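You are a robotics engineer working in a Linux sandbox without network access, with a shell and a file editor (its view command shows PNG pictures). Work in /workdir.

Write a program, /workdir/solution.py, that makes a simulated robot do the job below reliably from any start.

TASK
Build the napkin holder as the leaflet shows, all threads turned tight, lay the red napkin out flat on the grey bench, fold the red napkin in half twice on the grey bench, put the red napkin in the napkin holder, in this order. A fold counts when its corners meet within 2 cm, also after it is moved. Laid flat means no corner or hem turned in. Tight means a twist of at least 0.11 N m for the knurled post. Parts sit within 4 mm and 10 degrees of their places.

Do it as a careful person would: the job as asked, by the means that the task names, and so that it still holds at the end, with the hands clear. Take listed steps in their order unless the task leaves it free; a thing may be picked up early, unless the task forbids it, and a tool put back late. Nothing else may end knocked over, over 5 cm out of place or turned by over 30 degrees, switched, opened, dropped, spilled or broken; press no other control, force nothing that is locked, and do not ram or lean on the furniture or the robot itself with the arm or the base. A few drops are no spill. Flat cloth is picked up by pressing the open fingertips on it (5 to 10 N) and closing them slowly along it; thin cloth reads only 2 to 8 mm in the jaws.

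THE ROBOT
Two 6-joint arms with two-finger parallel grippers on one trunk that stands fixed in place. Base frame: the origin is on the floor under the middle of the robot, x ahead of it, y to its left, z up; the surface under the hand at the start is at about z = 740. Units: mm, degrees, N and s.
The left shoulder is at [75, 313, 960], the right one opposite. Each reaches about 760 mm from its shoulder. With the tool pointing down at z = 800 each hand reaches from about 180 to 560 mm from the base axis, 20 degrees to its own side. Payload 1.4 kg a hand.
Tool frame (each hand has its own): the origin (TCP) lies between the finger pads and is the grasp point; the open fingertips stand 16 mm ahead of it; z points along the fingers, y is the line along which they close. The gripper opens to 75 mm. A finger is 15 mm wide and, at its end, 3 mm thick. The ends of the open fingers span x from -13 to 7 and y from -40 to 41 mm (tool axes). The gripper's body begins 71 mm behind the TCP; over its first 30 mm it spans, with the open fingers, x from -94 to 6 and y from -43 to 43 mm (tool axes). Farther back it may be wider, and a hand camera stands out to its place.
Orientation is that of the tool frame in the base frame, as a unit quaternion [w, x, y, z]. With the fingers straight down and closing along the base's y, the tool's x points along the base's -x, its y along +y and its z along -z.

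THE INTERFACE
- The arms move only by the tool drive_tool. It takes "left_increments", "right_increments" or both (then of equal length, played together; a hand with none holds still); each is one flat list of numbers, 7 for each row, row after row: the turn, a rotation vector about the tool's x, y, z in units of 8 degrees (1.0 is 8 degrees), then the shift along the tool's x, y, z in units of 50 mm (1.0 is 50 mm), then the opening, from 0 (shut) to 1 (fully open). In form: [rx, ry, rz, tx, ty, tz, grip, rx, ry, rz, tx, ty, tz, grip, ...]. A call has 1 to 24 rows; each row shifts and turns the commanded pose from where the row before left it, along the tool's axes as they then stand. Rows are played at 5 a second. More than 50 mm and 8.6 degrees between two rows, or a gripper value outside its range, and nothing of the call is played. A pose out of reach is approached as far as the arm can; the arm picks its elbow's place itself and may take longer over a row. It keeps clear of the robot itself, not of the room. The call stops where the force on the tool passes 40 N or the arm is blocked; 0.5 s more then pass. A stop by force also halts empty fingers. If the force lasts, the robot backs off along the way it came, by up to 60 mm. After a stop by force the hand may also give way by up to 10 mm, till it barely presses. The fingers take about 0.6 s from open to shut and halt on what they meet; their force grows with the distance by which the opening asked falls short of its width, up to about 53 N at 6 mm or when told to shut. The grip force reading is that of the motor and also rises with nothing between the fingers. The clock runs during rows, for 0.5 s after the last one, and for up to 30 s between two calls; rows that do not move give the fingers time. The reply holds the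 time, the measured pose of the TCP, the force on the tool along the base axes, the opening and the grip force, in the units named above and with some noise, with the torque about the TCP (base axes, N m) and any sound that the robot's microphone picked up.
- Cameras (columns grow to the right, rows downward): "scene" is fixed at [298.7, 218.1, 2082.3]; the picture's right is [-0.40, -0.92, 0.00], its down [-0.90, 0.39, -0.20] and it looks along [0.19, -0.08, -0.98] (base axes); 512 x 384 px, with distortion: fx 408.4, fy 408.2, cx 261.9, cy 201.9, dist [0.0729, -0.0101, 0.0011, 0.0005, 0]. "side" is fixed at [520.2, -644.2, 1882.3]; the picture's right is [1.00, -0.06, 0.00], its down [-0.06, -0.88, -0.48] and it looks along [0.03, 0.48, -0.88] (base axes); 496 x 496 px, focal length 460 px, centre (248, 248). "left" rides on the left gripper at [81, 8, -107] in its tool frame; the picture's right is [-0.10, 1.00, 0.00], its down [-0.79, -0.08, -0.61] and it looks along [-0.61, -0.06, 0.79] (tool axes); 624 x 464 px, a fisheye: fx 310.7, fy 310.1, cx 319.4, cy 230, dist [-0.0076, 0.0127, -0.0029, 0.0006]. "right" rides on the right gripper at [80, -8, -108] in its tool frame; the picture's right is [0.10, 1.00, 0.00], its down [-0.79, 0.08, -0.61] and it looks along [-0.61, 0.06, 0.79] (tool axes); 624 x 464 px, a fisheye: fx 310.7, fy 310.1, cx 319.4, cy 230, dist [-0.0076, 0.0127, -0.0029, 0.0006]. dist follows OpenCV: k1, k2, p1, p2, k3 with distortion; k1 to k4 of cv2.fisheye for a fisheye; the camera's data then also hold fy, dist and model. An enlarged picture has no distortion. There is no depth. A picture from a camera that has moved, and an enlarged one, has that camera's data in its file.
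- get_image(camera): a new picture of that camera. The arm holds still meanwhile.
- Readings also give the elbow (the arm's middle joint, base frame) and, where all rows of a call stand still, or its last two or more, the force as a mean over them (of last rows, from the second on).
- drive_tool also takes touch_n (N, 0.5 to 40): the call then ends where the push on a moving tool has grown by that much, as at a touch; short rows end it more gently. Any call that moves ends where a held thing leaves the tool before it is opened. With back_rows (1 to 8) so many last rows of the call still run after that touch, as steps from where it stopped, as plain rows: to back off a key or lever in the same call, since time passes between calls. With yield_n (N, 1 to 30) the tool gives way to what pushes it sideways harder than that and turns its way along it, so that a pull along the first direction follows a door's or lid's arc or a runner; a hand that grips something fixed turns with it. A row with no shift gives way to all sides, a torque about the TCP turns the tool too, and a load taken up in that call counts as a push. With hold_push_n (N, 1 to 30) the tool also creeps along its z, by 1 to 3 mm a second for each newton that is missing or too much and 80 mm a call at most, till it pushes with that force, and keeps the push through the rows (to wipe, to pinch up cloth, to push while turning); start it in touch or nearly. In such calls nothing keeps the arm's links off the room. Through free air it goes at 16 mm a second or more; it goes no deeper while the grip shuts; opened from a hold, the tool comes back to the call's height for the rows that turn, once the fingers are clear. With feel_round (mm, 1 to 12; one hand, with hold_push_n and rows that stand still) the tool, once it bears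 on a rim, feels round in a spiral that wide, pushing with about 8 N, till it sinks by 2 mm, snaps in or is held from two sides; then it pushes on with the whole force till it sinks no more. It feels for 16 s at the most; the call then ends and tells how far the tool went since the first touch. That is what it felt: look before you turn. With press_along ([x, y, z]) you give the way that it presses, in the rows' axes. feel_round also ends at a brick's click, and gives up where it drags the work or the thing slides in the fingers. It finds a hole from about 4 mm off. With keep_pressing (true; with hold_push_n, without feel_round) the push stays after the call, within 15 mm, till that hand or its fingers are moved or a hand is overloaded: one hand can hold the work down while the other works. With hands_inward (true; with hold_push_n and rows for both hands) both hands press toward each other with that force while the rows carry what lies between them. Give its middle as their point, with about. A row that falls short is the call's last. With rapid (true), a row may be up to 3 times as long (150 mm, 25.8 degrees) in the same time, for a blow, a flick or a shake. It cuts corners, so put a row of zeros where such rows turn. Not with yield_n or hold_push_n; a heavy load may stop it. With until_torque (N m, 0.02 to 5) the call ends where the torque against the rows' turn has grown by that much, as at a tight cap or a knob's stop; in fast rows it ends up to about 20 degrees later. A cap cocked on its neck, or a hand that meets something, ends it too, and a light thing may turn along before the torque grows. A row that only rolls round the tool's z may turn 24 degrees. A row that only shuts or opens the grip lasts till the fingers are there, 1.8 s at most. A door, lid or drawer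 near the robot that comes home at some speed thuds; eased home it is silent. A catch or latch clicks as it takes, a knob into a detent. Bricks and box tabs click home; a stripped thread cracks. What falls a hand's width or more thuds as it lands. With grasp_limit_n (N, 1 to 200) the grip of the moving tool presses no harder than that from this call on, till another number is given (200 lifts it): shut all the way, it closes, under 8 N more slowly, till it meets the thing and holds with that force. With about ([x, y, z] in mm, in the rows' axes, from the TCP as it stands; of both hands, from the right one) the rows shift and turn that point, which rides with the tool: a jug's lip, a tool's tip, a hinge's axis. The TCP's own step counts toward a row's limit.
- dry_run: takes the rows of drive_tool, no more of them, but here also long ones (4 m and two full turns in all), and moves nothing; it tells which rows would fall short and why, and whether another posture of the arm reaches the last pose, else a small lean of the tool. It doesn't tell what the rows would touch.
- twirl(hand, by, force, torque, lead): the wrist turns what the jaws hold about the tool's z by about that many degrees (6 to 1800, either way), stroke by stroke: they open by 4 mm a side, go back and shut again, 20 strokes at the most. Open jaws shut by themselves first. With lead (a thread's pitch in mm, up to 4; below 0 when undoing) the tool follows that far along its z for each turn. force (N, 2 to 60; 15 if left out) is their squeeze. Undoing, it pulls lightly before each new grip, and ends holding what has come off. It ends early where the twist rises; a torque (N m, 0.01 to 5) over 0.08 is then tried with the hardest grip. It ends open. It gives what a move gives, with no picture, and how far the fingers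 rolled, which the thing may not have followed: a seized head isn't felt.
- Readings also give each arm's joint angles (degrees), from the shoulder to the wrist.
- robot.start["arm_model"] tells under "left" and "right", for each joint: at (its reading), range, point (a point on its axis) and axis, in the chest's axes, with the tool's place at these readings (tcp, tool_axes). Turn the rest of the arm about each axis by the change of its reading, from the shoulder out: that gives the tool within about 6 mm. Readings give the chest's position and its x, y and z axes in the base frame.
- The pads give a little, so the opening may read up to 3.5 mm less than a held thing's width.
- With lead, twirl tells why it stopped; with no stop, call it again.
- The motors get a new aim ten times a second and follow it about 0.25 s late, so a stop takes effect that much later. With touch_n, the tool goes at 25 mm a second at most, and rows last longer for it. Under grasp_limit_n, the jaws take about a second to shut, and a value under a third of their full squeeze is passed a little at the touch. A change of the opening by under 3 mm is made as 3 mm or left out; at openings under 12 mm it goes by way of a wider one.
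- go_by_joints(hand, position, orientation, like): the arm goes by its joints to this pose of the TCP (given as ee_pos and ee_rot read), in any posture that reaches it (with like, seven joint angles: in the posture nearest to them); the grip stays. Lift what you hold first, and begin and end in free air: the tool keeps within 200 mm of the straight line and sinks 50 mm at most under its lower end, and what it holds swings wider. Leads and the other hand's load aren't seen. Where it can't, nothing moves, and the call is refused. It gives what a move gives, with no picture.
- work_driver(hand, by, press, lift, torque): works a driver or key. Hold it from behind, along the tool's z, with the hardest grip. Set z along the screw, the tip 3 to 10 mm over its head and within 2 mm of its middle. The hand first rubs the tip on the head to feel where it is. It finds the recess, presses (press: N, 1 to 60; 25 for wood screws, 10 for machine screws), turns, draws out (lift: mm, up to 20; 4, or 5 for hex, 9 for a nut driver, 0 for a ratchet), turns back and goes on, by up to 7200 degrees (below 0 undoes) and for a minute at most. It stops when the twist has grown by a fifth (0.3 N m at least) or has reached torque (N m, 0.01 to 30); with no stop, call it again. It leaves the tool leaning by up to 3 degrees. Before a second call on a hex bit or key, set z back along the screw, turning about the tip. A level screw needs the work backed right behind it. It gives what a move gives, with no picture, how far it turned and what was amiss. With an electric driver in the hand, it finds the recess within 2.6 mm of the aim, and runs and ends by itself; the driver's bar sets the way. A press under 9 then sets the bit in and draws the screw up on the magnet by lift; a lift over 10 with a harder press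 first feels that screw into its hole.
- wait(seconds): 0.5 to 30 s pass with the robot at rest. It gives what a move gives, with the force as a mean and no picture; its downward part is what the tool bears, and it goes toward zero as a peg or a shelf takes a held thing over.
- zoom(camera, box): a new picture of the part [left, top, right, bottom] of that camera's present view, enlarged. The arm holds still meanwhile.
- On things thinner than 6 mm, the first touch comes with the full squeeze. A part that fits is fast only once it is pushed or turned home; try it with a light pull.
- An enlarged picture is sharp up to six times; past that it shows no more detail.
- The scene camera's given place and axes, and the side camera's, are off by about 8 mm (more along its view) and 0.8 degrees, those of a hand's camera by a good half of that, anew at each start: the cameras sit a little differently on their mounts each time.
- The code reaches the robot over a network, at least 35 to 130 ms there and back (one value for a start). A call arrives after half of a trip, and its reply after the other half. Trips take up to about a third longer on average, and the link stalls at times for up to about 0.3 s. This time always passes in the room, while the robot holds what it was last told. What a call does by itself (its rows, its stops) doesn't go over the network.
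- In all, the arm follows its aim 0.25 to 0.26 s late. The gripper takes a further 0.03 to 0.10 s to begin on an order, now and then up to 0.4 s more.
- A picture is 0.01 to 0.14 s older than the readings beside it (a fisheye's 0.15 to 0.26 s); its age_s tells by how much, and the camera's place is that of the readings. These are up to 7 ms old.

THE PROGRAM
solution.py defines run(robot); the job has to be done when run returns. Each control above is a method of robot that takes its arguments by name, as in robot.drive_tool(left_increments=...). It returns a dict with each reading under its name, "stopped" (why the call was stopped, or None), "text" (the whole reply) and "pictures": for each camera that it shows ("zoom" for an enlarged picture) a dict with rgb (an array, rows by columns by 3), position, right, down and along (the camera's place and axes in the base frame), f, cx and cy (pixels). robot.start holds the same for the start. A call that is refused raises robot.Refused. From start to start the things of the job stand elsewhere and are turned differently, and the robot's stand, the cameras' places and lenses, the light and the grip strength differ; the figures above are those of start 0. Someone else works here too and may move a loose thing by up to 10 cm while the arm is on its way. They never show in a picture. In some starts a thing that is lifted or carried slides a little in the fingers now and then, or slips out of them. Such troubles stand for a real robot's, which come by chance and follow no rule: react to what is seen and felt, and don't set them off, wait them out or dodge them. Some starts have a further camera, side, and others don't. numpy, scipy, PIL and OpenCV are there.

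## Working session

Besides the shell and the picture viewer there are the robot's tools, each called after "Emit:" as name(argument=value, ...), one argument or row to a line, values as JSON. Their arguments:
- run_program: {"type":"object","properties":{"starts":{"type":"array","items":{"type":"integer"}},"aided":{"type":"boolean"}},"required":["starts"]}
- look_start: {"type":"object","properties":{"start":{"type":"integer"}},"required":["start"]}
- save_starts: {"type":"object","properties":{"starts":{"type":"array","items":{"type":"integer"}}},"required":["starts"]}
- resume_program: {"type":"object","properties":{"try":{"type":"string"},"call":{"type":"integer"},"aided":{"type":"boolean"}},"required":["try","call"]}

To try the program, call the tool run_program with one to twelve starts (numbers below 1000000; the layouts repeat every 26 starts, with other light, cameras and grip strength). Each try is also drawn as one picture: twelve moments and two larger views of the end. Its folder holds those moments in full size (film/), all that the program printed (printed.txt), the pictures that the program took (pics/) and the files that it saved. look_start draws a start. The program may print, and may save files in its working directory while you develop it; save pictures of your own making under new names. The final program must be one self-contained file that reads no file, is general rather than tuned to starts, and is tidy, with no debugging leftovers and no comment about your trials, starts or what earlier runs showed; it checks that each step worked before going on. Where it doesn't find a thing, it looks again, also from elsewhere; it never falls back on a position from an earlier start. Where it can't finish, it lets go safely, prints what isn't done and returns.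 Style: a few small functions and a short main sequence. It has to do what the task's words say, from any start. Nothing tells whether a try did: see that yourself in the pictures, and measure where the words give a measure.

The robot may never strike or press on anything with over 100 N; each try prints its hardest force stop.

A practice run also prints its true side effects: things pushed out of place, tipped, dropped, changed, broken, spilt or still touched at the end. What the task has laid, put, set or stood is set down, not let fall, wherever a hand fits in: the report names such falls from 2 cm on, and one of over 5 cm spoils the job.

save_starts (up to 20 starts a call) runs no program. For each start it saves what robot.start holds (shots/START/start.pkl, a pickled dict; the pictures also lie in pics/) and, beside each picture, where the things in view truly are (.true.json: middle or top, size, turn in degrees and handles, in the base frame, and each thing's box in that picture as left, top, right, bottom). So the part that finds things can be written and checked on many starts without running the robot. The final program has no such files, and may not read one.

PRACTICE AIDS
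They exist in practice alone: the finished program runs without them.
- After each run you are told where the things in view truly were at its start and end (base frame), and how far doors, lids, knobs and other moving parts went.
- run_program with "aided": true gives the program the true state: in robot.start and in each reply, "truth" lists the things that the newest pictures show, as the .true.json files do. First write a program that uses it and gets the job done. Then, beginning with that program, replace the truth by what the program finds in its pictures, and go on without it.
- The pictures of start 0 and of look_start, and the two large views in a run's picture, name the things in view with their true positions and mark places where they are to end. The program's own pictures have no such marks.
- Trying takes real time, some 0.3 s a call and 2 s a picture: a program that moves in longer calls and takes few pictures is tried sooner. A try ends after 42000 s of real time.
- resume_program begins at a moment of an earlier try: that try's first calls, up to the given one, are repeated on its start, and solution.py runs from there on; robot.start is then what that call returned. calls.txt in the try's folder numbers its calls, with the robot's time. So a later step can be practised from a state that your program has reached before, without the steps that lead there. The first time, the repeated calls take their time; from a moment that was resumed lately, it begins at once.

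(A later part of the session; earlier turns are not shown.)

```bash
cd /workdir/dev; python3 - <<'EOF'
from feas import *
room=room_of(4); p=room.parts[4]
g,by=plan_drag(room); room.holder=dragged(room.holder,carry(room.holder@g,(0,0,16)),by)
for q in room.parts[:4]: q.fast=True;q.on_board=False;q.pose=room.holder@q.seat
w=seating_grips(room,p); print(w[0], at(room.holder), heading(room.holder[:3,0]))
print([(b.centre.round(),b.half.round()) for b in room.heap+room.clutter])
for n in (72,73,84,85,87,89):
    print(n,gaps_beside(PLATE,inv(PLATE.grips[n]),4,w[0]).max().round(1),plan_meeting(room,room.rig.left,p,inv(PLATE.grips[n]),4,*w)[::2])
print(choose_pick(room,room.rig.left,p,w))
EOF
```

```text
[ 0  1  2  3  4  5  7  8 14 15 16 17 18 19 20 21 22 28 29 30 31 32 33 35 36 37 42 43 44 45 46 47 48 49 50 56 57 58 59 60 61 63 64 65] [ 382.26 -403.63  740.  ] -53.50014395885334
[(array([401.,   8., 740.]), array([66., 96.,  4.])), (array([843., 102., 740.]), array([104.,  85.,  60.])), (array([ 843., -558.,  740.]), array([ 35.,  83., 250.]))]
72 -28.1 (-inf, None)
73 -40.9 (-inf, None)
84 -40.9 (-inf, None)
85 -28.1 (-inf, None)
87 -28.8 (-inf, None)
89 -1.9 (-inf, None)
(np.float64(-1.0), np.int64(0), np.int64(18))
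```

```bash
cd /workdir && python3 build.py tests/common.py tests/asm1.py
```

```text
(no output)
```

Emit:
run_program(
  starts=[7,8,11,14,15,16,19,21,23,25],
  aided=true,
)

```text
start 7: the program ran to its end; ended at 958 s after 760 calls; force stops 0; side effects: none; picture: runs/055_start7/film.png
truly, at the start (base frame, mm): napkin holder middle [378.0, -262.0, 752.0], turned -8.0 degrees; name plate middle [306.0, 424.0, 769.0], turned -99.0 degrees; wire rail middle [492.0, 428.0, 778.0], turned -99.0 degrees; knurled post middle [431.0, 280.0, 751.0], turned 63.0 degrees; wire rail middle [480.0, 359.0, 778.0], turned -99.0 degrees; knurled post middle [402.0, 241.0, 751.0], turned -81.0 degrees; red napkin middle [360.0, 31.0, 759.0], its own corners [[412.0, 88.0, 740.0], [462.0, -13.0, 747.0], [355.0, -49.0, 741.0], [248.0, 133.0, 741.0]], 26% lying open; grey bench top [548.0, 30.0, 740.0], turned -90.0 degrees; napkin holder top [378.0, -262.0, 752.0], turned -8.0 degrees; rail board middle [432.0, 402.0, 755.0], turned -99.0 degrees
truly, at the end (base frame, mm): napkin holder middle [374.0, -264.0, 752.0], turned -6.0 degrees; name plate middle [361.0, -394.0, 772.0], turned -6.0 degrees; wire rail middle [244.0, -251.0, 782.0], turned 174.0 degrees; knurled post middle [327.0, -129.0, 780.0], turned -116.0 degrees; wire rail middle [503.0, -277.0, 782.0], turned 174.0 degrees; knurled post middle [446.0, -141.0, 780.0], turned -79.0 degrees; red napkin middle [362.0, 27.0, 758.0], its own corners [[411.0, 88.0, 740.0], [463.0, -15.0, 747.0], [355.0, -49.0, 741.0], [243.0, 135.0, 741.0]], 27% lying open; grey bench top [548.0, 30.0, 740.0], turned -90.0 degrees; napkin holder top [374.0, -264.0, 752.0], turned -6.0 degrees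; rail board middle [430.0, 402.0, 755.0], turned -100.0 degrees
built 760 958

start 8: the program ran to its end; ended at 1326 s after 1024 calls; force stops 0; side effects: none; picture: runs/055_start8/film.png
truly, at the start (base frame, mm): napkin holder middle [523.0, -342.0, 752.0], turned 75.0 degrees; name plate middle [291.0, 477.0, 769.0], turned -104.0 degrees; wire rail middle [477.0, 466.0, 778.0], turned -104.0 degrees; knurled post middle [356.0, 544.0, 756.0], turned 10.0 degrees; wire rail middle [460.0, 398.0, 778.0], turned -104.0 degrees; knurled post middle [406.0, 316.0, 751.0], turned 87.0 degrees; red napkin middle [411.0, 100.0, 759.0], its own corners [[458.0, 125.0, 741.0], [488.0, 13.0, 741.0], [351.0, 32.0, 741.0], [333.0, 243.0, 741.0]], 23% lying open; grey bench top [598.0, 30.0, 740.0], turned -90.0 degrees; napkin holder top [523.0, -342.0, 752.0], turned 75.0 degrees; rail board middle [415.0, 446.0, 755.0], turned -104.0 degrees
truly, at the end (base frame, mm): napkin holder middle [480.0, -337.0, 752.0], turned 62.0 degrees; name plate middle [536.0, 82.0, 772.0], turned 137.0 degrees; wire rail middle [434.0, -72.0, 780.0], turned 137.0 degrees; knurled post middle [393.0, -223.0, 780.0], turned -64.0 degrees; wire rail middle [541.0, -221.0, 782.0], turned 62.0 degrees; knurled post middle [337.0, -330.0, 780.0], turned -113.0 degrees; red napkin middle [409.0, 93.0, 750.0], its own corners [[477.0, 122.0, 741.0], [464.0, -14.0, 741.0], [326.0, 16.0, 741.0], [331.0, 249.0, 741.0]], 25% lying open; grey bench top [598.0, 30.0, 740.0], turned -90.0 degrees; napkin holder top [480.0, -337.0, 752.0], turned 62.0 degrees; leaflet middle [839.0, -249.0, 873.0], turned -88.0 degrees; rail board middle [444.0, -7.0, 759.0],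 turned 137.0 degrees; teal t-shirt middle [832.0, 200.0, 781.0], its own corners (two of the hem, then the upper outer ends) [[788.0, 64.0, 742.0], [813.0, 200.0, 741.0], [909.0, 114.0, 743.0], [753.0, 130.0, 741.0]], the middle of its top edge [841.0, 339.0, 749.0], 13% lying open
EXC Failed('I could not fit a rail') ['run:2249', 'run:2342', 'build_holder:1910', 'persist:1901']

start 11: the program ran to its end; ended at 815 s after 659 calls; force stops 0; side effects: none; picture: runs/055_start11/film.png
truly, at the start (base frame, mm): napkin holder middle [503.0, -443.0, 752.0], turned 88.0 degrees; name plate middle [421.0, 345.0, 769.0], turned -110.0 degrees; wire rail middle [605.0, 315.0, 778.0], turned -110.0 degrees; knurled post middle [527.0, 320.0, 760.0], turned 72.0 degrees; wire rail middle [581.0, 249.0, 778.0], turned -110.0 degrees; knurled post middle [341.0, 263.0, 751.0], turned 38.0 degrees; red napkin middle [532.0, -27.0, 758.0], its own corners [[565.0, 5.0, 741.0], [623.0, -92.0, 744.0], [531.0, -133.0, 741.0], [401.0, 71.0, 741.0]], 27% lying open; grey bench top [698.0, -120.0, 740.0], turned -90.0 degrees; napkin holder top [503.0, -443.0, 752.0], turned 88.0 degrees; rail board middle [542.0, 301.0, 755.0], turned -110.0 degrees
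truly, at the end (base frame, mm): napkin holder middle [455.0, -447.0, 752.0], turned 96.0 degrees; name plate middle [599.0, -425.0, 760.0], turned -83.0 degrees; wire rail middle [469.0, -577.0, 782.0], turned -84.0 degrees; knurled post middle [332.0, -521.0, 780.0], turned 170.0 degrees; wire rail middle [442.0, -318.0, 782.0], turned -84.0 degrees; knurled post middle [320.0, -401.0, 780.0], turned 145.0 degrees; red napkin middle [532.0, -27.0, 757.0], its own corners [[567.0, 5.0, 741.0], [623.0, -92.0, 744.0], [531.0, -133.0, 741.0], [401.0, 71.0, 741.0]], 27% lying open; grey bench top [698.0, -120.0, 740.0], turned -90.0 degrees; napkin holder top [455.0, -447.0, 752.0], turned 96.0 degrees; rail board middle [536.0, 302.0, 755.0], turned -111.0 degrees
built 659 815

start 14: the program ran to its end; ended at 1139 s after 997 calls; force stops 0; side effects: none; picture: runs/055_start14/film.png
truly, at the start (base frame, mm): napkin holder middle [437.0, -298.0, 752.0], turned -122.0 degrees; name plate middle [284.0, 411.0, 769.0], turned -92.0 degrees; wire rail middle [468.0, 439.0, 778.0], turned -92.0 degrees; knurled post middle [289.0, 495.0, 757.0], turned 114.0 degrees; wire rail middle [466.0, 369.0, 778.0], turned -92.0 degrees; knurled post middle [457.0, 323.0, 757.0], turned -28.0 degrees; red napkin middle [434.0, 101.0, 759.0], its own corners [[484.0, 131.0, 740.0], [519.0, 39.0, 755.0], [391.0, 11.0, 741.0], [346.0, 251.0, 741.0]], 30% lying open; grey bench top [598.0, 30.0, 740.0], turned -90.0 degrees; napkin holder top [437.0, -298.0, 752.0], turned -122.0 degrees; rail board middle [412.0, 406.0, 755.0], turned -92.0 degrees
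truly, at the end (base frame, mm): napkin holder middle [400.0, -282.0, 752.0], turned -105.0 degrees; name plate middle [275.0, -249.0, 772.0], turned 76.0 degrees; wire rail middle [433.0, -156.0, 781.0], turned 75.0 degrees; knurled post middle [511.0, -373.0, 780.0], turned -9.0 degrees; wire rail middle [368.0, -407.0, 782.0], turned -105.0 degrees; knurled post middle [541.0, -256.0, 780.0], turned 38.0 degrees; red napkin middle [434.0, 100.0, 758.0], its own corners [[484.0, 131.0, 740.0], [519.0, 39.0, 755.0], [391.0, 11.0, 741.0], [346.0, 252.0, 741.0]], 30% lying open; grey bench top [598.0, 30.0, 740.0], turned -90.0 degrees; napkin holder top [400.0, -282.0, 752.0], turned -105.0 degrees; rail board middle [411.0, 406.0, 755.0], turned -92.0 degrees
built 997 1139

start 15: the program ran to its end; ended at 992 s after 847 calls; force stops 0; side effects: none; picture: runs/055_start15/film.png
truly, at the start (base frame, mm): napkin holder middle [527.0, -359.0, 752.0], turned 10.0 degrees; name plate middle [333.0, 286.0, 769.0], turned -87.0 degrees; wire rail middle [514.0, 330.0, 778.0], turned -87.0 degrees; knurled post middle [370.0, 302.0, 760.0], turned -138.0 degrees; wire rail middle [517.0, 260.0, 778.0], turned -87.0 degrees; knurled post middle [531.0, 365.0, 760.0], turned 108.0 degrees; red napkin middle [469.0, 54.0, 759.0], its own corners [[535.0, 93.0, 744.0], [538.0, -31.0, 751.0], [440.0, -50.0, 741.0], [378.0, 185.0, 741.0]], 27% lying open; grey bench top [648.0, -70.0, 740.0], turned -90.0 degrees; napkin holder top [527.0, -359.0, 752.0], turned 10.0 degrees; rail board middle [461.0, 292.0, 755.0], turned -87.0 degrees
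truly, at the end (base frame, mm): napkin holder middle [477.0, -345.0, 752.0], turned 9.0 degrees; name plate middle [497.0, -473.0, 772.0], turned -171.0 degrees; wire rail middle [349.0, -365.0, 782.0], turned 9.0 degrees; knurled post middle [398.0, -226.0, 780.0], turned -149.0 degrees; wire rail middle [606.0, -324.0, 782.0], turned 9.0 degrees; knurled post middle [516.0, -207.0, 780.0], turned -71.0 degrees; red napkin middle [468.0, 55.0, 757.0], its own corners [[535.0, 93.0, 742.0], [538.0, -33.0, 753.0], [451.0, -68.0, 741.0], [368.0, 194.0, 741.0]], 32% lying open; grey bench top [648.0, -70.0, 740.0], turned -90.0 degrees; napkin holder top [477.0, -345.0, 752.0], turned 9.0 degrees; rail board middle [459.0, 292.0, 755.0], turned -87.0 degrees
built 847 992

start 16: the program ran to its end; ended at 532 s after 435 calls; force stops 0; side effects: none; picture: runs/055_start16/film.png
truly, at the start (base frame, mm): napkin holder middle [538.0, -457.0, 752.0], turned 99.0 degrees; name plate middle [363.0, 298.0, 769.0], turned -88.0 degrees; wire rail middle [544.0, 339.0, 778.0], turned -88.0 degrees; knurled post middle [608.0, 300.0, 760.0], turned -59.0 degrees; wire rail middle [546.0, 269.0, 778.0], turned -88.0 degrees; knurled post middle [441.0, 125.0, 751.0], turned -63.0 degrees; red napkin middle [543.0, -75.0, 758.0], its own corners [[575.0, -11.0, 741.0], [653.0, -103.0, 745.0], [507.0, -134.0, 741.0], [419.0, 35.0, 741.0]], 32% lying open; grey bench top [698.0, -120.0, 740.0], turned -90.0 degrees; napkin holder top [538.0, -457.0, 752.0], turned 99.0 degrees; rail board middle [490.0, 302.0, 755.0], turned -88.0 degrees
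truly, at the end (base frame, mm): napkin holder middle [501.0, -461.0, 752.0], turned 109.0 degrees; name plate middle [367.0, 300.0, 769.0], turned -84.0 degrees; wire rail middle [545.0, 356.0, 778.0], turned -83.0 degrees; knurled post middle [614.0, 322.0, 760.0], turned -52.0 degrees; wire rail middle [553.0, 287.0, 779.0], turned -84.0 degrees; knurled post middle [398.0, -561.0, 780.0], turned 57.0 degrees; red napkin middle [543.0, -75.0, 758.0], its own corners [[575.0, -11.0, 741.0], [653.0, -103.0, 745.0], [507.0, -134.0, 741.0], [419.0, 35.0, 741.0]], 32% lying open; grey bench top [698.0, -120.0, 740.0], turned -90.0 degrees; napkin holder top [501.0, -461.0, 752.0], turned 109.0 degrees; rail board middle [495.0, 315.0, 755.0], turned -84.0 degrees; teal t-shirt middle [932.0, 50.0, 781.0], its own corners (two of the hem, then the upper outer ends) [[888.0, -86.0, 742.0], [913.0, 50.0, 741.0], [1009.0, -36.0, 743.0], [853.0, -20.0, 741.0]], the middle of its top edge [941.0, 189.0, 749.0], 13% lying open
EXC Failed('I could not fit a post') ['run:2249', 'run:2342', 'build_holder:1910', 'persist:1901']

start 19: the program ran to its end; ended at 1225 s after 1043 calls; force stops 1, the hardest at 60 N; side effects: none; picture: runs/055_start19/film.png
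truly, at the start (base frame, mm): napkin holder middle [399.0, -265.0, 752.0], turned 2.0 degrees; name plate middle [217.0, 411.0, 769.0], turned -84.0 degrees; wire rail middle [395.0, 465.0, 778.0], turned -84.0 degrees; knurled post middle [298.0, 352.0, 760.0], turned -40.0 degrees; wire rail middle [403.0, 395.0, 778.0], turned -84.0 degrees; knurled post middle [180.0, 363.0, 751.0], turned 176.0 degrees; red napkin middle [383.0, 66.0, 758.0], its own corners [[417.0, 91.0, 741.0], [483.0, 8.0, 751.0], [388.0, -43.0, 741.0], [258.0, 171.0, 741.0]], 26% lying open; grey bench top [548.0, 30.0, 740.0], turned -90.0 degrees; napkin holder top [399.0, -265.0, 752.0], turned 2.0 degrees; rail board middle [344.0, 424.0, 755.0], turned -84.0 degrees
truly, at the end (base frame, mm): napkin holder middle [398.0, -262.0, 752.0], turned 1.0 degrees; name plate middle [401.0, -392.0, 772.0], turned 1.0 degrees; wire rail middle [268.0, -264.0, 782.0], turned 1.0 degrees; knurled post middle [335.0, -133.0, 780.0], turned -27.0 degrees; wire rail middle [528.0, -259.0, 782.0], turned -179.0 degrees; knurled post middle [455.0, -130.0, 780.0], turned 20.0 degrees; red napkin middle [383.0, 66.0, 758.0], its own corners [[417.0, 91.0, 741.0], [483.0, 8.0, 751.0], [388.0, -44.0, 741.0], [259.0, 166.0, 741.0]], 26% lying open; grey bench top [548.0, 30.0, 740.0], turned -90.0 degrees; napkin holder top [398.0, -262.0, 752.0], turned 1.0 degrees; rail board middle [345.0, 426.0, 755.0], turned -84.0 degrees
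built 1043 1225

start 21: the program ran to its end; ended at 1479 s after 1143 calls; force stops 0; side effects: none; picture: runs/055_start21/film.png
truly, at the start (base frame, mm): napkin holder middle [452.0, -365.0, 752.0], turned -25.0 degrees; name plate middle [220.0, 283.0, 769.0], turned -82.0 degrees; wire rail middle [396.0, 342.0, 778.0], turned -82.0 degrees; knurled post middle [342.0, 221.0, 757.0], turned -28.0 degrees; wire rail middle [406.0, 273.0, 778.0], turned -82.0 degrees; knurled post middle [401.0, 136.0, 751.0], turned -104.0 degrees; red napkin middle [457.0, -10.0, 757.0], its own corners [[494.0, 35.0, 741.0], [542.0, -74.0, 744.0], [451.0, -112.0, 741.0], [341.0, 107.0, 741.0]], 30% lying open; grey bench top [548.0, -70.0, 740.0], turned -90.0 degrees; napkin holder top [452.0, -365.0, 752.0], turned -25.0 degrees; rail board middle [347.0, 300.0, 755.0], turned -82.0 degrees
truly, at the end (base frame, mm): napkin holder middle [406.0, -359.0, 752.0], turned -23.0 degrees; name plate middle [220.0, 283.0, 769.0], turned -82.0 degrees; wire rail middle [286.0, -310.0, 782.0], turned -23.0 degrees; knurled post middle [511.0, -262.0, 780.0], turned -90.0 degrees; wire rail middle [526.0, -409.0, 782.0], turned 158.0 degrees; knurled post middle [400.0, -216.0, 780.0], turned 77.0 degrees; red napkin middle [421.0, 37.0, 756.0], its own corners [[490.0, 34.0, 741.0], [546.0, -35.0, 746.0], [450.0, -94.0, 747.0], [254.0, 165.0, 741.0]], 39% lying open; grey bench top [548.0, -70.0, 740.0], turned -90.0 degrees; napkin holder top [406.0, -359.0, 752.0], turned -23.0 degrees; rail board middle [347.0, 300.0, 755.0], turned -82.0 degrees
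EXC Failed('I could not fit a name plate') ['run:2249', 'run:2342', 'build_holder:1910', 'persist:1901']

start 23: the program ran to its end; ended at 822 s after 605 calls; force stops 0; side effects: none; picture: runs/055_start23/film.png
truly, at the start (base frame, mm): napkin holder middle [394.0, -268.0, 752.0], turned -168.0 degrees; name plate middle [244.0, 373.0, 769.0], turned -84.0 degrees; wire rail middle [423.0, 426.0, 778.0], turned -84.0 degrees; knurled post middle [326.0, 377.0, 760.0], turned -78.0 degrees; wire rail middle [430.0, 356.0, 778.0], turned -84.0 degrees; knurled post middle [230.0, 454.0, 757.0], turned 128.0 degrees; red napkin middle [323.0, 105.0, 760.0], its own corners [[373.0, 138.0, 741.0], [409.0, 62.0, 755.0], [295.0, 9.0, 741.0], [220.0, 231.0, 741.0]], 26% lying open; grey bench top [548.0, 30.0, 740.0], turned -90.0 degrees; napkin holder top [394.0, -268.0, 752.0], turned -168.0 degrees; rail board middle [372.0, 386.0, 755.0], turned -84.0 degrees
truly, at the end (base frame, mm): napkin holder middle [392.0, -269.0, 752.0], turned -168.0 degrees; name plate middle [366.0, -142.0, 772.0], turned 12.0 degrees; wire rail middle [520.0, -242.0, 782.0], turned -168.0 degrees; knurled post middle [478.0, -384.0, 780.0], turned -78.0 degrees; wire rail middle [265.0, -295.0, 782.0], turned 12.0 degrees; knurled post middle [360.0, -408.0, 780.0], turned -5.0 degrees; red napkin middle [323.0, 105.0, 760.0], its own corners [[373.0, 138.0, 741.0], [409.0, 62.0, 755.0], [295.0, 9.0, 741.0], [220.0, 231.0, 741.0]], 26% lying open; grey bench top [548.0, 30.0, 740.0], turned -90.0 degrees; napkin holder top [392.0, -269.0, 752.0], turned -168.0 degrees; rail board middle [372.0, 386.0, 755.0], turned -84.0 degrees
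built 605 822

start 25: the program ran to its end; ended at 774 s after 568 calls; force stops 0; side effects: none; picture: runs/055_start25/film.png
truly, at the start (base frame, mm): napkin holder middle [522.0, -330.0, 752.0], turned 104.0 degrees; name plate middle [371.0, 409.0, 769.0], turned -93.0 degrees; wire rail middle [555.0, 436.0, 778.0], turned -93.0 degrees; knurled post middle [398.0, 469.0, 760.0], turned -95.0 degrees; wire rail middle [552.0, 366.0, 778.0], turned -93.0 degrees; knurled post middle [517.0, 316.0, 757.0], turned -33.0 degrees; red napkin middle [513.0, 93.0, 760.0], its own corners [[560.0, 121.0, 740.0], [586.0, 7.0, 745.0], [486.0, 6.0, 741.0], [432.0, 248.0, 741.0]], 25% lying open; grey bench top [698.0, 30.0, 740.0], turned -90.0 degrees; napkin holder top [522.0, -330.0, 752.0], turned 104.0 degrees; rail board middle [499.0, 403.0, 755.0], turned -93.0 degrees
truly, at the end (base frame, mm): napkin holder middle [478.0, -339.0, 752.0], turned 111.0 degrees; name plate middle [600.0, -292.0, 772.0], turned -69.0 degrees; wire rail middle [525.0, -460.0, 782.0], turned -69.0 degrees; knurled post middle [335.0, -330.0, 780.0], turned -16.0 degrees; wire rail middle [431.0, -218.0, 782.0], turned -69.0 degrees; knurled post middle [379.0, -442.0, 780.0], turned 3.0 degrees; red napkin middle [513.0, 93.0, 760.0], its own corners [[560.0, 121.0, 740.0], [586.0, 7.0, 745.0], [486.0, 6.0, 741.0], [432.0, 248.0, 741.0]], 25% lying open; grey bench top [698.0, 30.0, 740.0], turned -90.0 degrees; napkin holder top [478.0, -339.0, 752.0], turned 111.0 degrees; rail board middle [495.0, 403.0, 755.0], turned -93.0 degrees
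built 568 774
```

```bash
cd /workdir && cat > dev/mis.sh <<'EOF'
#!/bin/bash
for d in runs/$1_start*; do echo "== ${d##*start}: $(grep -h 'Trying' $d/log.txt | sed 's/Trying again: //; s/the //g; s/ hand//; s/name //' | uniq -c | awk '{$1=($1>1?$1"x":""); print}' | tr -d '\n' | cut -c1-${2:-420})"; done
EOF
bash dev/mis.sh 055; grep -n "board [01]\|pick \|Trying\|heard" runs/055_start8/log.txt | sed -n '7,32p' | cut -c1-70 | tr '\n' ';'; echo; tail -12 runs/055_start11/log.txt | cut -c1-140
```

```text
== 11: 
== 14: 3x a rail does not snap in. a plate does not go into its seat.
== 15: 3x a rail does not snap in. right cannot reach [ 334. -130. 896.]. right does not see rail. a rail does not snap in. a plate does not go into its seat.
== 16:  no can get at a post.10x left missed a post.
== 19:  no can get at a post.2x fingers of twos are in each other's way.2x rail sits badly in left.3x a rail does not snap in. right cannot reach [ 263. -255. 856.]. right cannot reach [ 279. -430. 1017.]. a rail does not snap in. plate is not in its slot. a plate is not where it was. plate is not in its slot.
== 21:  a post slipped out of left. right does not see post. a rail slipped out of left.3x a rail does not snap in. a rail slipped out of left.2x a rail does not snap in. a rail does not lie still. left missed a rail.2x a rail does not snap in.11x a plate is not where it was.
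== 23:  a rail does not snap in.2x right does not see plate.
== 25: 
== 7:  a post slipped out of left. a rail does not snap in. a rail slipped out of right.4x a rail does not snap in.
== 8: 5x a rail does not come up as it should. right does not see rail. a rail is not where it was.10x a rail is nowhere to be seen.
61:   pick left 7.144736968859375 164 20;64:   t26 board 0.44;65:   t27 board 0.65;66:Trying again: a rail does not come up as it should.;72:   pick left 7.43887534303243 164 20;73:   t31 board 0.99;76:   pick left 7.132491069350069 164 20;79:   t35 board 0.45;80:   t36 board 0.93;81:Trying again: a rail does not come up as it should.;87:   pick left 7.241894157137443 164 20;88:   t40 board 0.99;91:   pick left 7.26268491510763 164 20;94:   t44 board 0.45;95:   t45 board 0.66;96:Trying again: a rail does not come up as it should.;102:   pick left 7.370035553622592 164 20;103:   t49 board 0.99;106:   pick left 6.518019857157027 164 20;109:   t53 board 0.47;110:   t54 board 0.93;111:Trying again: a rail does not come up as it should.;117:   pick left 8.558389079865167 164 20;118:   t58 board 0.98;121:   pick left 8.475907643749947 164 20;124:   t62 board 0.44;
   push name plate [-0.9  1.6  0. ] [-1.9  1.   9.3  0.4  0.1 -0.2] [0.6 1.9 5. ] 11.0 err [ -1.2 -13.4   1.2] tilt 0/6
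   push name plate [-1.8  0.   0. ] [-1.9  0.5  8.7  0.   0.2  0.2] [-2.6 -0.9  5.8] 10.8 err [ -1.1 -10.9   0.7] tilt 0/6
   push name plate [-0.9 -1.6  0. ] [-1.1  0.6  9.6  0.2 -0.2  0.2] [10.9  0.3  3.8] 10.9 err [ -0.4 -10.7   1.5] tilt 0/6
   push name plate [ 0.9 -1.6  0. ] [-2.9 -2.1  8.8 -0.1  0.9  0.1] [-4.4 -0.9  4.2] 10.3 err [ -1.6 -12.4   0.8] tilt 1/6
   push name plate [3.5 0.  0. ] [13.2  4.6 -5.6  1.7 -2.2  0.1] [11.1  1.8  0.2] -5.6 err [ -1.3 -13.    2.3] tilt 3/8
   t84 holder 0.98
   t85 name plate 0.73 a7
       err [-13.8 -15.2  15.4] tilt 1/0
   seated [-0.2 -1.4  3.3] 1.0456551383593122 err [-13.8 -15.2  15.4] tilt 1/0
[checkpoint built: call 659]
built: sim 815 real 931 call 659
built 659 815
```

```bash
cd /workdir && for s in 14 23; do n=$(grep -n "does not snap" runs/055_start$s/log.txt | head -1 | cut -d: -f1); sed -n "$((n-19)),$((n))p" runs/055_start$s/log.txt | grep -v "holder\|checkp" | cut -c1-150; done; for s in 7 11 15 19 21 25; do echo $s $(grep "meeting\|snap in\|heard. snap" runs/055_start$s/log.txt | awk '/meeting/{printf "g%s ",$3} /snap in/{printf "NO "} /heard/{printf "ok "}'); done
```

```text
   t46 swung 0 [-42, -69, -67, -171, -153, -129, -102, -75, -57, -3, -25, -66, -90, -114, -138, -162, -180, -186, -129]
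   t47 rail 0.92 a0
   t49 seat [0.8 0.9 0.9]
   t51 seat [0.9 0.9 0.9]
   push rail [0 0 0] [-1.   2.   8.9  0.3  0.2 -0.1] [ 2.5 -0.8  5.8] 10.9 err [ 6.1 -7.4 -3.4] tilt 0/0
   push rail [1.8 0.  0. ] [ 1.1  0.7  8.5  0.3  0.1 -0.1] [-8.6 -0.5  6.4] 10.8 err [ 4.9 -7.4 -3.7] tilt 0/1
   push rail [0.9 1.6 0. ] [-0.6  4.6  8.7  0.7  0.5 -0. ] [ 3.3 -0.1  5.1] 10.4 err [ 5.9 -8.  -4.7] tilt 1/1
   push rail [-0.9  1.6  0. ] [-1.7  3.4  8.7  0.4  0.4  0.1] [8.3 0.5 5.4] 10.6 err [ 5.5 -7.5 -3.6] tilt 0/1
   push rail [-1.8  0.   0. ] [-2.3  1.6  8.9  0.4  0.2 -0. ] [-0.4 -1.7  4.9] 10.6 err [ 5.3 -7.  -4.4] tilt 0/2
   push rail [-0.9 -1.6  0. ] [ 0.9 -1.5 -1.4  0.5 -0.4 -0.1] [-8.8 -2.5  0.7] -1.2 err [ 4.1 -8.  -3.7] tilt 0/2
   press 8 [ 2.8 -1.  -4.3  0.5 -1.2 -0. ] [-0.5  0.2  8.2] 
   press 14 [ 2.9 -0.2 -4.8  0.6 -1.4 -0. ] [-1.3 -1.1 11.9] 
   press 20 [ 3.2 -1.4 -5.7  0.3 -1.3 -0. ] [-2.6 -0.7 16.5] 
   press 26 [ 3.7 -1.4 -5.7  0.  -1.3  0.1] [ 0.8 -0.1 23.6] 
   press 32 [ 6.8 -4.2 -7.6 -0.6 -2.   0.1] [ 0.8 -0.2 28.4] 
   press 38 [  9.   -5.8 -10.6  -0.9  -2.3  -0. ] [ 2.6  0.5 34. ] 
Trying again: a rail does not snap in.
   t60 rail 0.98 a0
   t61 board 0.95
   t62 board 0.00
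   meeting 26.724005403037904 57
   t63 swung 0 [-18, -15, -12, -12, -33, -69, -78, -75, -66, 14, -36, -12, -12, -18, -72, -84, -96, -105, -84]
   t64 rail 1.00 a0
   t65 rail 0.92 a0
       err [-1.6  2.5 -2.1] tilt 17/18
   t66 swung -15 [-201, -189, -183, -153, -126, -90, -63, -36, -17, -18, -62, -105, -157, -152, -172, -186, -181, -165, -133]
   t67 rail 0.96 a0
   t69 seat [0.9 0.8 1. ]
   t71 seat [1.  0.9 1. ]
   push rail [0 0 0] [-6.  -2.3 -5.5 -0.2  1.3 -0.3] [-4.1 -0.1  0.2] -5.4 err [ 7.6 -5.7 -5.3] tilt 1/14
   press 8 [ -2.5  -2.3 -10.1  -0.7   1.6  -0.3] [-0.9 -0.9  5.3] 
   press 14 [-21.9  -1.3 -39.8  -0.9   5.6   0.1] [-2.1 -0.5  1.5] 
Trying again: a rail does not snap in.
7 g0 g4 g8 ok g8 NO NO g29 NO NO NO g0 ok g51
11 g1 g18 g4 ok g56 ok g55
15 g3 g23 g60 ok g8 NO NO NO g2 g34 g6 NO g16 ok
19 g20 g22 g22 g23 gNone gNone g63 NO g60 NO NO ok g1 g0 g1 NO g0 ok g51
21 g0 g0 g23 g1 ok g8 NO NO NO g6 NO NO g0 NO g0 NO ok
25 g17 g18 g56 ok g56 ok g50
```

```bash
cd /workdir && cat > dev/snaps.py <<'EOF'
import sys,re,glob
for f in sorted(glob.glob(f'/workdir/runs/{sys.argv[1]}_start*/log.txt')):
    L=open(f).read().split('\n'); g=None; sw=[]; pushes=[]; press=[]
    for l in L:
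        if 'meeting' in l: g=l.split()[-1]; sw=[]
        if 'pick right' in l: g='R'+l.split()[3]
        if ' swung ' in l: sw.append(l.split()[2])
        if 'push rail' in l: pushes.append(l)
        if '   press' in l: press.append(l)
        if ('does not snap' in l or 'heard] snap' in l or 'rail does not go' in l) and pushes:
            t=lambda p:p.split('tilt')[-1].strip(); h=lambda p:p.split('err')[0].split()[-1]
            last=re.findall(r'-?[\d.]+',press[-1]) if press else []
            print(f.split('start')[1][:2],'g',g,'sw',sw[-2:],'n',len(pushes),'h',h(pushes[0]),h(pushes[-1]),'tilt',t(pushes[0]),t(pushes[-1]),'press',last and (last[0],last[1],last[2],last[3],last[9]),'OK' if 'heard' in l else 'NO'); pushes=[];press=[];sw=[]
EOF
python3 dev/snaps.py 055 | tr -d "'"
```

```text
11 g 4 sw [0, 0] n 3 h 12.9 -1.4 tilt 1/1 0/1 press (8, 0.5, 3.1, -2.2, 5.3) OK
11 g 56 sw [0, 0] n 1 h 1.1 1.1 tilt 0/3 0/3 press (14, 2.2, 4.2, -5., 11.) OK
14 g 60 sw [0, 0] n 1 h 2.3 2.3 tilt 0/1 0/1 press [] OK
14 g 4 sw [0, 0] n 6 h 10.9 -1.2 tilt 0/0 0/2 press (38, 9., -5.8, -10.6, 34.) NO
14 g 4 sw [0, 0] n 11 h 10.8 -2.1 tilt 0/5 0/7 press (26, 28.6, -5.2, -38.3, 14.) NO
14 g 4 sw [0, 0] n 1 h -5.8 -5.8 tilt 1/65 1/65 press (8, 8.2, -3.1, -24.9, 0.) NO
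14 g 5 sw [0, 0] n 5 h 14.9 1.4 tilt 1/1 1/1 press [] OK
15 g 60 sw [0, 0] n 1 h 0.6 0.6 tilt 0/2 0/2 press (8, -2.4, 1.1, -2.3, 8.6) OK
15 g 8 sw [0, 0] n 1 h 1.2 1.2 tilt 0/3 0/3 press (20, -45.2, 17.4, -29.5, 3.8) NO
15 g 8 sw [0, 0] n 1 h -3.5 -3.5 tilt 2/66 2/66 press (8, -13.5, 11.9, -17.1, -0.4) NO
15 g 8 sw [0, 0] n 1 h -4.0 -4.0 tilt 2/63 2/63 press (8, -14., 12.1, -17.3, -1.3) NO
15 g 6 sw [0, 0] n 1 h -0.7 -0.7 tilt 1/78 1/78 press (8, 16.2, -8.7, -12.6, -0.1) NO
15 g 16 sw [0, 0] n 1 h -0.2 -0.2 tilt 1/1 1/1 press [] OK
19 g 63 sw [0, -15] n 1 h -1.9 -1.9 tilt 1/15 1/15 press (26, -3.9, -11.6, -39.1, -0.8) NO
19 g 60 sw [0, -15] n 1 h -0.5 -0.5 tilt 0/18 0/18 press (20, -13.2, 12., -40.2, 9.5) NO
19 g 60 sw [0, 0] n 1 h -2.8 -2.8 tilt 1/68 1/68 press (8, -15., 4.9, -27.7, -0.2) NO
19 g 1 sw [0, 0] n 5 h 0.4 0.3 tilt 0/2 1/13 press (14, 21.3, -0.4, -12.2, -0.9) NO
19 g 0 sw [0, 0] n 1 h -0.1 -0.1 tilt 1/3 1/3 press (8, 1.3, 2.9, -0.9, 5.1) OK
21 g 1 sw [0, 0] n 3 h 12.3 -0.2 tilt 0/3 1/3 press [] OK
21 g 8 sw [0, 0] n 2 h 13.9 1.8 tilt 1/3 1/4 press (44, 11.1, 5.8, -9.3, 37.2) NO
21 g 8 sw [0, 0] n 2 h 13.8 0.5 tilt 1/6 1/7 press (44, 41.2, 56.7, -51.8, 9.9) NO
21 g 8 sw [0, 0] n 1 h -1.2 -1.2 tilt 2/71 2/71 press (8, 11.9, 11., -12., -2.2) NO
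21 g 6 sw [0, 0] n 3 h 15.0 6.8 tilt 0/0 0/5 press (38, 0.3, 1.3, -3.5, 35.9) NO
21 g 6 sw [0, 0] n 1 h -6.2 -6.2 tilt 5/3 5/3 press (26, -1.6, -9.2, -15.2, 13.6) NO
21 g 0 sw [0, 0] n 1 h 0.1 0.1 tilt 1/3 1/3 press (38, -59., -11., -31.4, 1.2) NO
21 g 0 sw [0, 0] n 5 h 15.3 -0.5 tilt 0/1 1/1 press (38, -13.9, -1.6, -7.1, 33.2) NO
21 g 0 sw [0, 0] n 3 h 17.2 1.5 tilt 1/0 0/4 press (8, 3.3, 5.2, 0.6, 6.7) OK
23 g 8 sw [0, 0] n 1 h -1.2 -1.2 tilt 1/1 1/1 press (8, 0.2, 2.9, -2.9, 4.8) OK
23 g 57 sw [0, -15] n 1 h -5.4 -5.4 tilt 1/14 1/14 press (14, -21.9, -1.3, -39.8, 1.5) NO
23 g 1 sw [0, 0] n 5 h 11.8 0.2 tilt 1/1 1/2 press [] OK
25 g 56 sw [0, 0] n 3 h 12.6 -0.6 tilt 1/0 1/1 press (8, -0.2, -1.2, -2.3, 7.) OK
25 g 56 sw [0, 0] n 1 h -1.5 -1.5 tilt 0/2 0/2 press (14, -1.1, -1.8, -4., 12.6) OK
7/ g 8 sw [0, 0] n 3 h 9.4 -0.1 tilt 1/1 1/2 press [] OK
7/ g 8 sw [0, 0] n 1 h 3.2 3.2 tilt 2/1 2/1 press (20, 28.5, 15.8, -16.6, 1.2) NO
7/ g R3 sw [0, 0] n 1 h 1.3 1.3 tilt 1/5 1/5 press (56, -11.4, -4.8, -5.3, 28.7) NO
7/ g 29 sw [0, -15] n 1 h -0.1 -0.1 tilt 1/17 1/17 press (14, 15.2, 4.2, -10., 0.7) NO
7/ g 29 sw [0, 0] n 1 h 0.1 0.1 tilt 1/29 1/29 press (14, 24.7, 9.1, -11.4, 2.1) NO
7/ g 29 sw [0, 0] n 1 h 0.6 0.6 tilt 0/43 0/43 press (20, -21.3, -12.1, -14.3, -0.5) NO
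7/ g 0 sw [0, 0] n 1 h 0.9 0.9 tilt 1/2 1/2 press [] OK
8/ g 30 sw [0, 0] n 1 h 2.5 2.5 tilt 0/1 0/1 press (8, 0.1, -0.4, -0.2, 7.2) OK
```

```bash
cd /workdir && wc -l src/*.py tests/*.py dev/*.py
```

```text
   234 src/a_geometry.py
   164 src/a_vision.py
    64 src/a_zshapes.py
   192 src/b_robot.py
   178 src/c_plan.py
   205 src/d_survey.py
   317 src/e_parts.py
   556 src/f_assemble.py
    53 src/g_cloth.py
   126 src/h_handling.py
    73 src/i_drape.py
    35 tests/air1.py
     6 tests/asm1.py
    16 tests/asm2.py
    30 tests/calib.py
    22 tests/close.py
    34 tests/cloth0.py
    26 tests/cloth1.py
    10 tests/cloth2.py
    52 tests/cloth3.py
    62 tests/common.py
   131 tests/common_old.py
    17 tests/dry1.py
    27 tests/dry2.py
    18 tests/dry3.py
     9 tests/find1.py
    45 tests/flat1.py
    13 tests/flat2.py
    13 tests/flat3.py
    19 tests/flat4.py
    20 tests/fling1.py
    31 tests/fold1.py
    23 tests/fold2.py
    14 tests/fold3.py
    20 tests/hang.py
    11 tests/look3.py
    31 tests/pinch1.py
    10 tests/pinch2.py
    17 tests/shake1.py
    10 tests/survey.py
     9 dev/blk.py
     9 dev/c2.py
     7 dev/c3.py
    12 dev/clut.py
    16 dev/coarse.py
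   111 dev/devtail.py
    32 dev/dims.py
    10 dev/drags.py
    18 dev/drapes.py
    12 dev/drift.py
    12 dev/f2.py
    29 dev/feas.py
    31 dev/fingers.py
    17 dev/h2.py
    21 dev/h3.py
    26 dev/holder.py
    17 dev/kin0.py
    36 dev/kin1.py
    26 dev/layouts.py
  2162 dev/lib.py
    16 dev/mont.py
    24 dev/moves.py
     8 dev/plans.py
    15 dev/plates.py
    10 dev/railt.py
    10 dev/s7.py
    17 dev/s8.py
     7 dev/s9.py
    39 dev/seats.py
     3 dev/short.py
     8 dev/show.py
     7 dev/size.py
    13 dev/snaps.py
    20 dev/spots.py
    27 dev/stiff.py
     3 dev/sub.py
    10 dev/t1.py
     4 dev/tail.py
    78 dev/util.py
    13 dev/vc.py
    12 dev/when.py
     4 dev/zoomcheck.py
  5895 total
```

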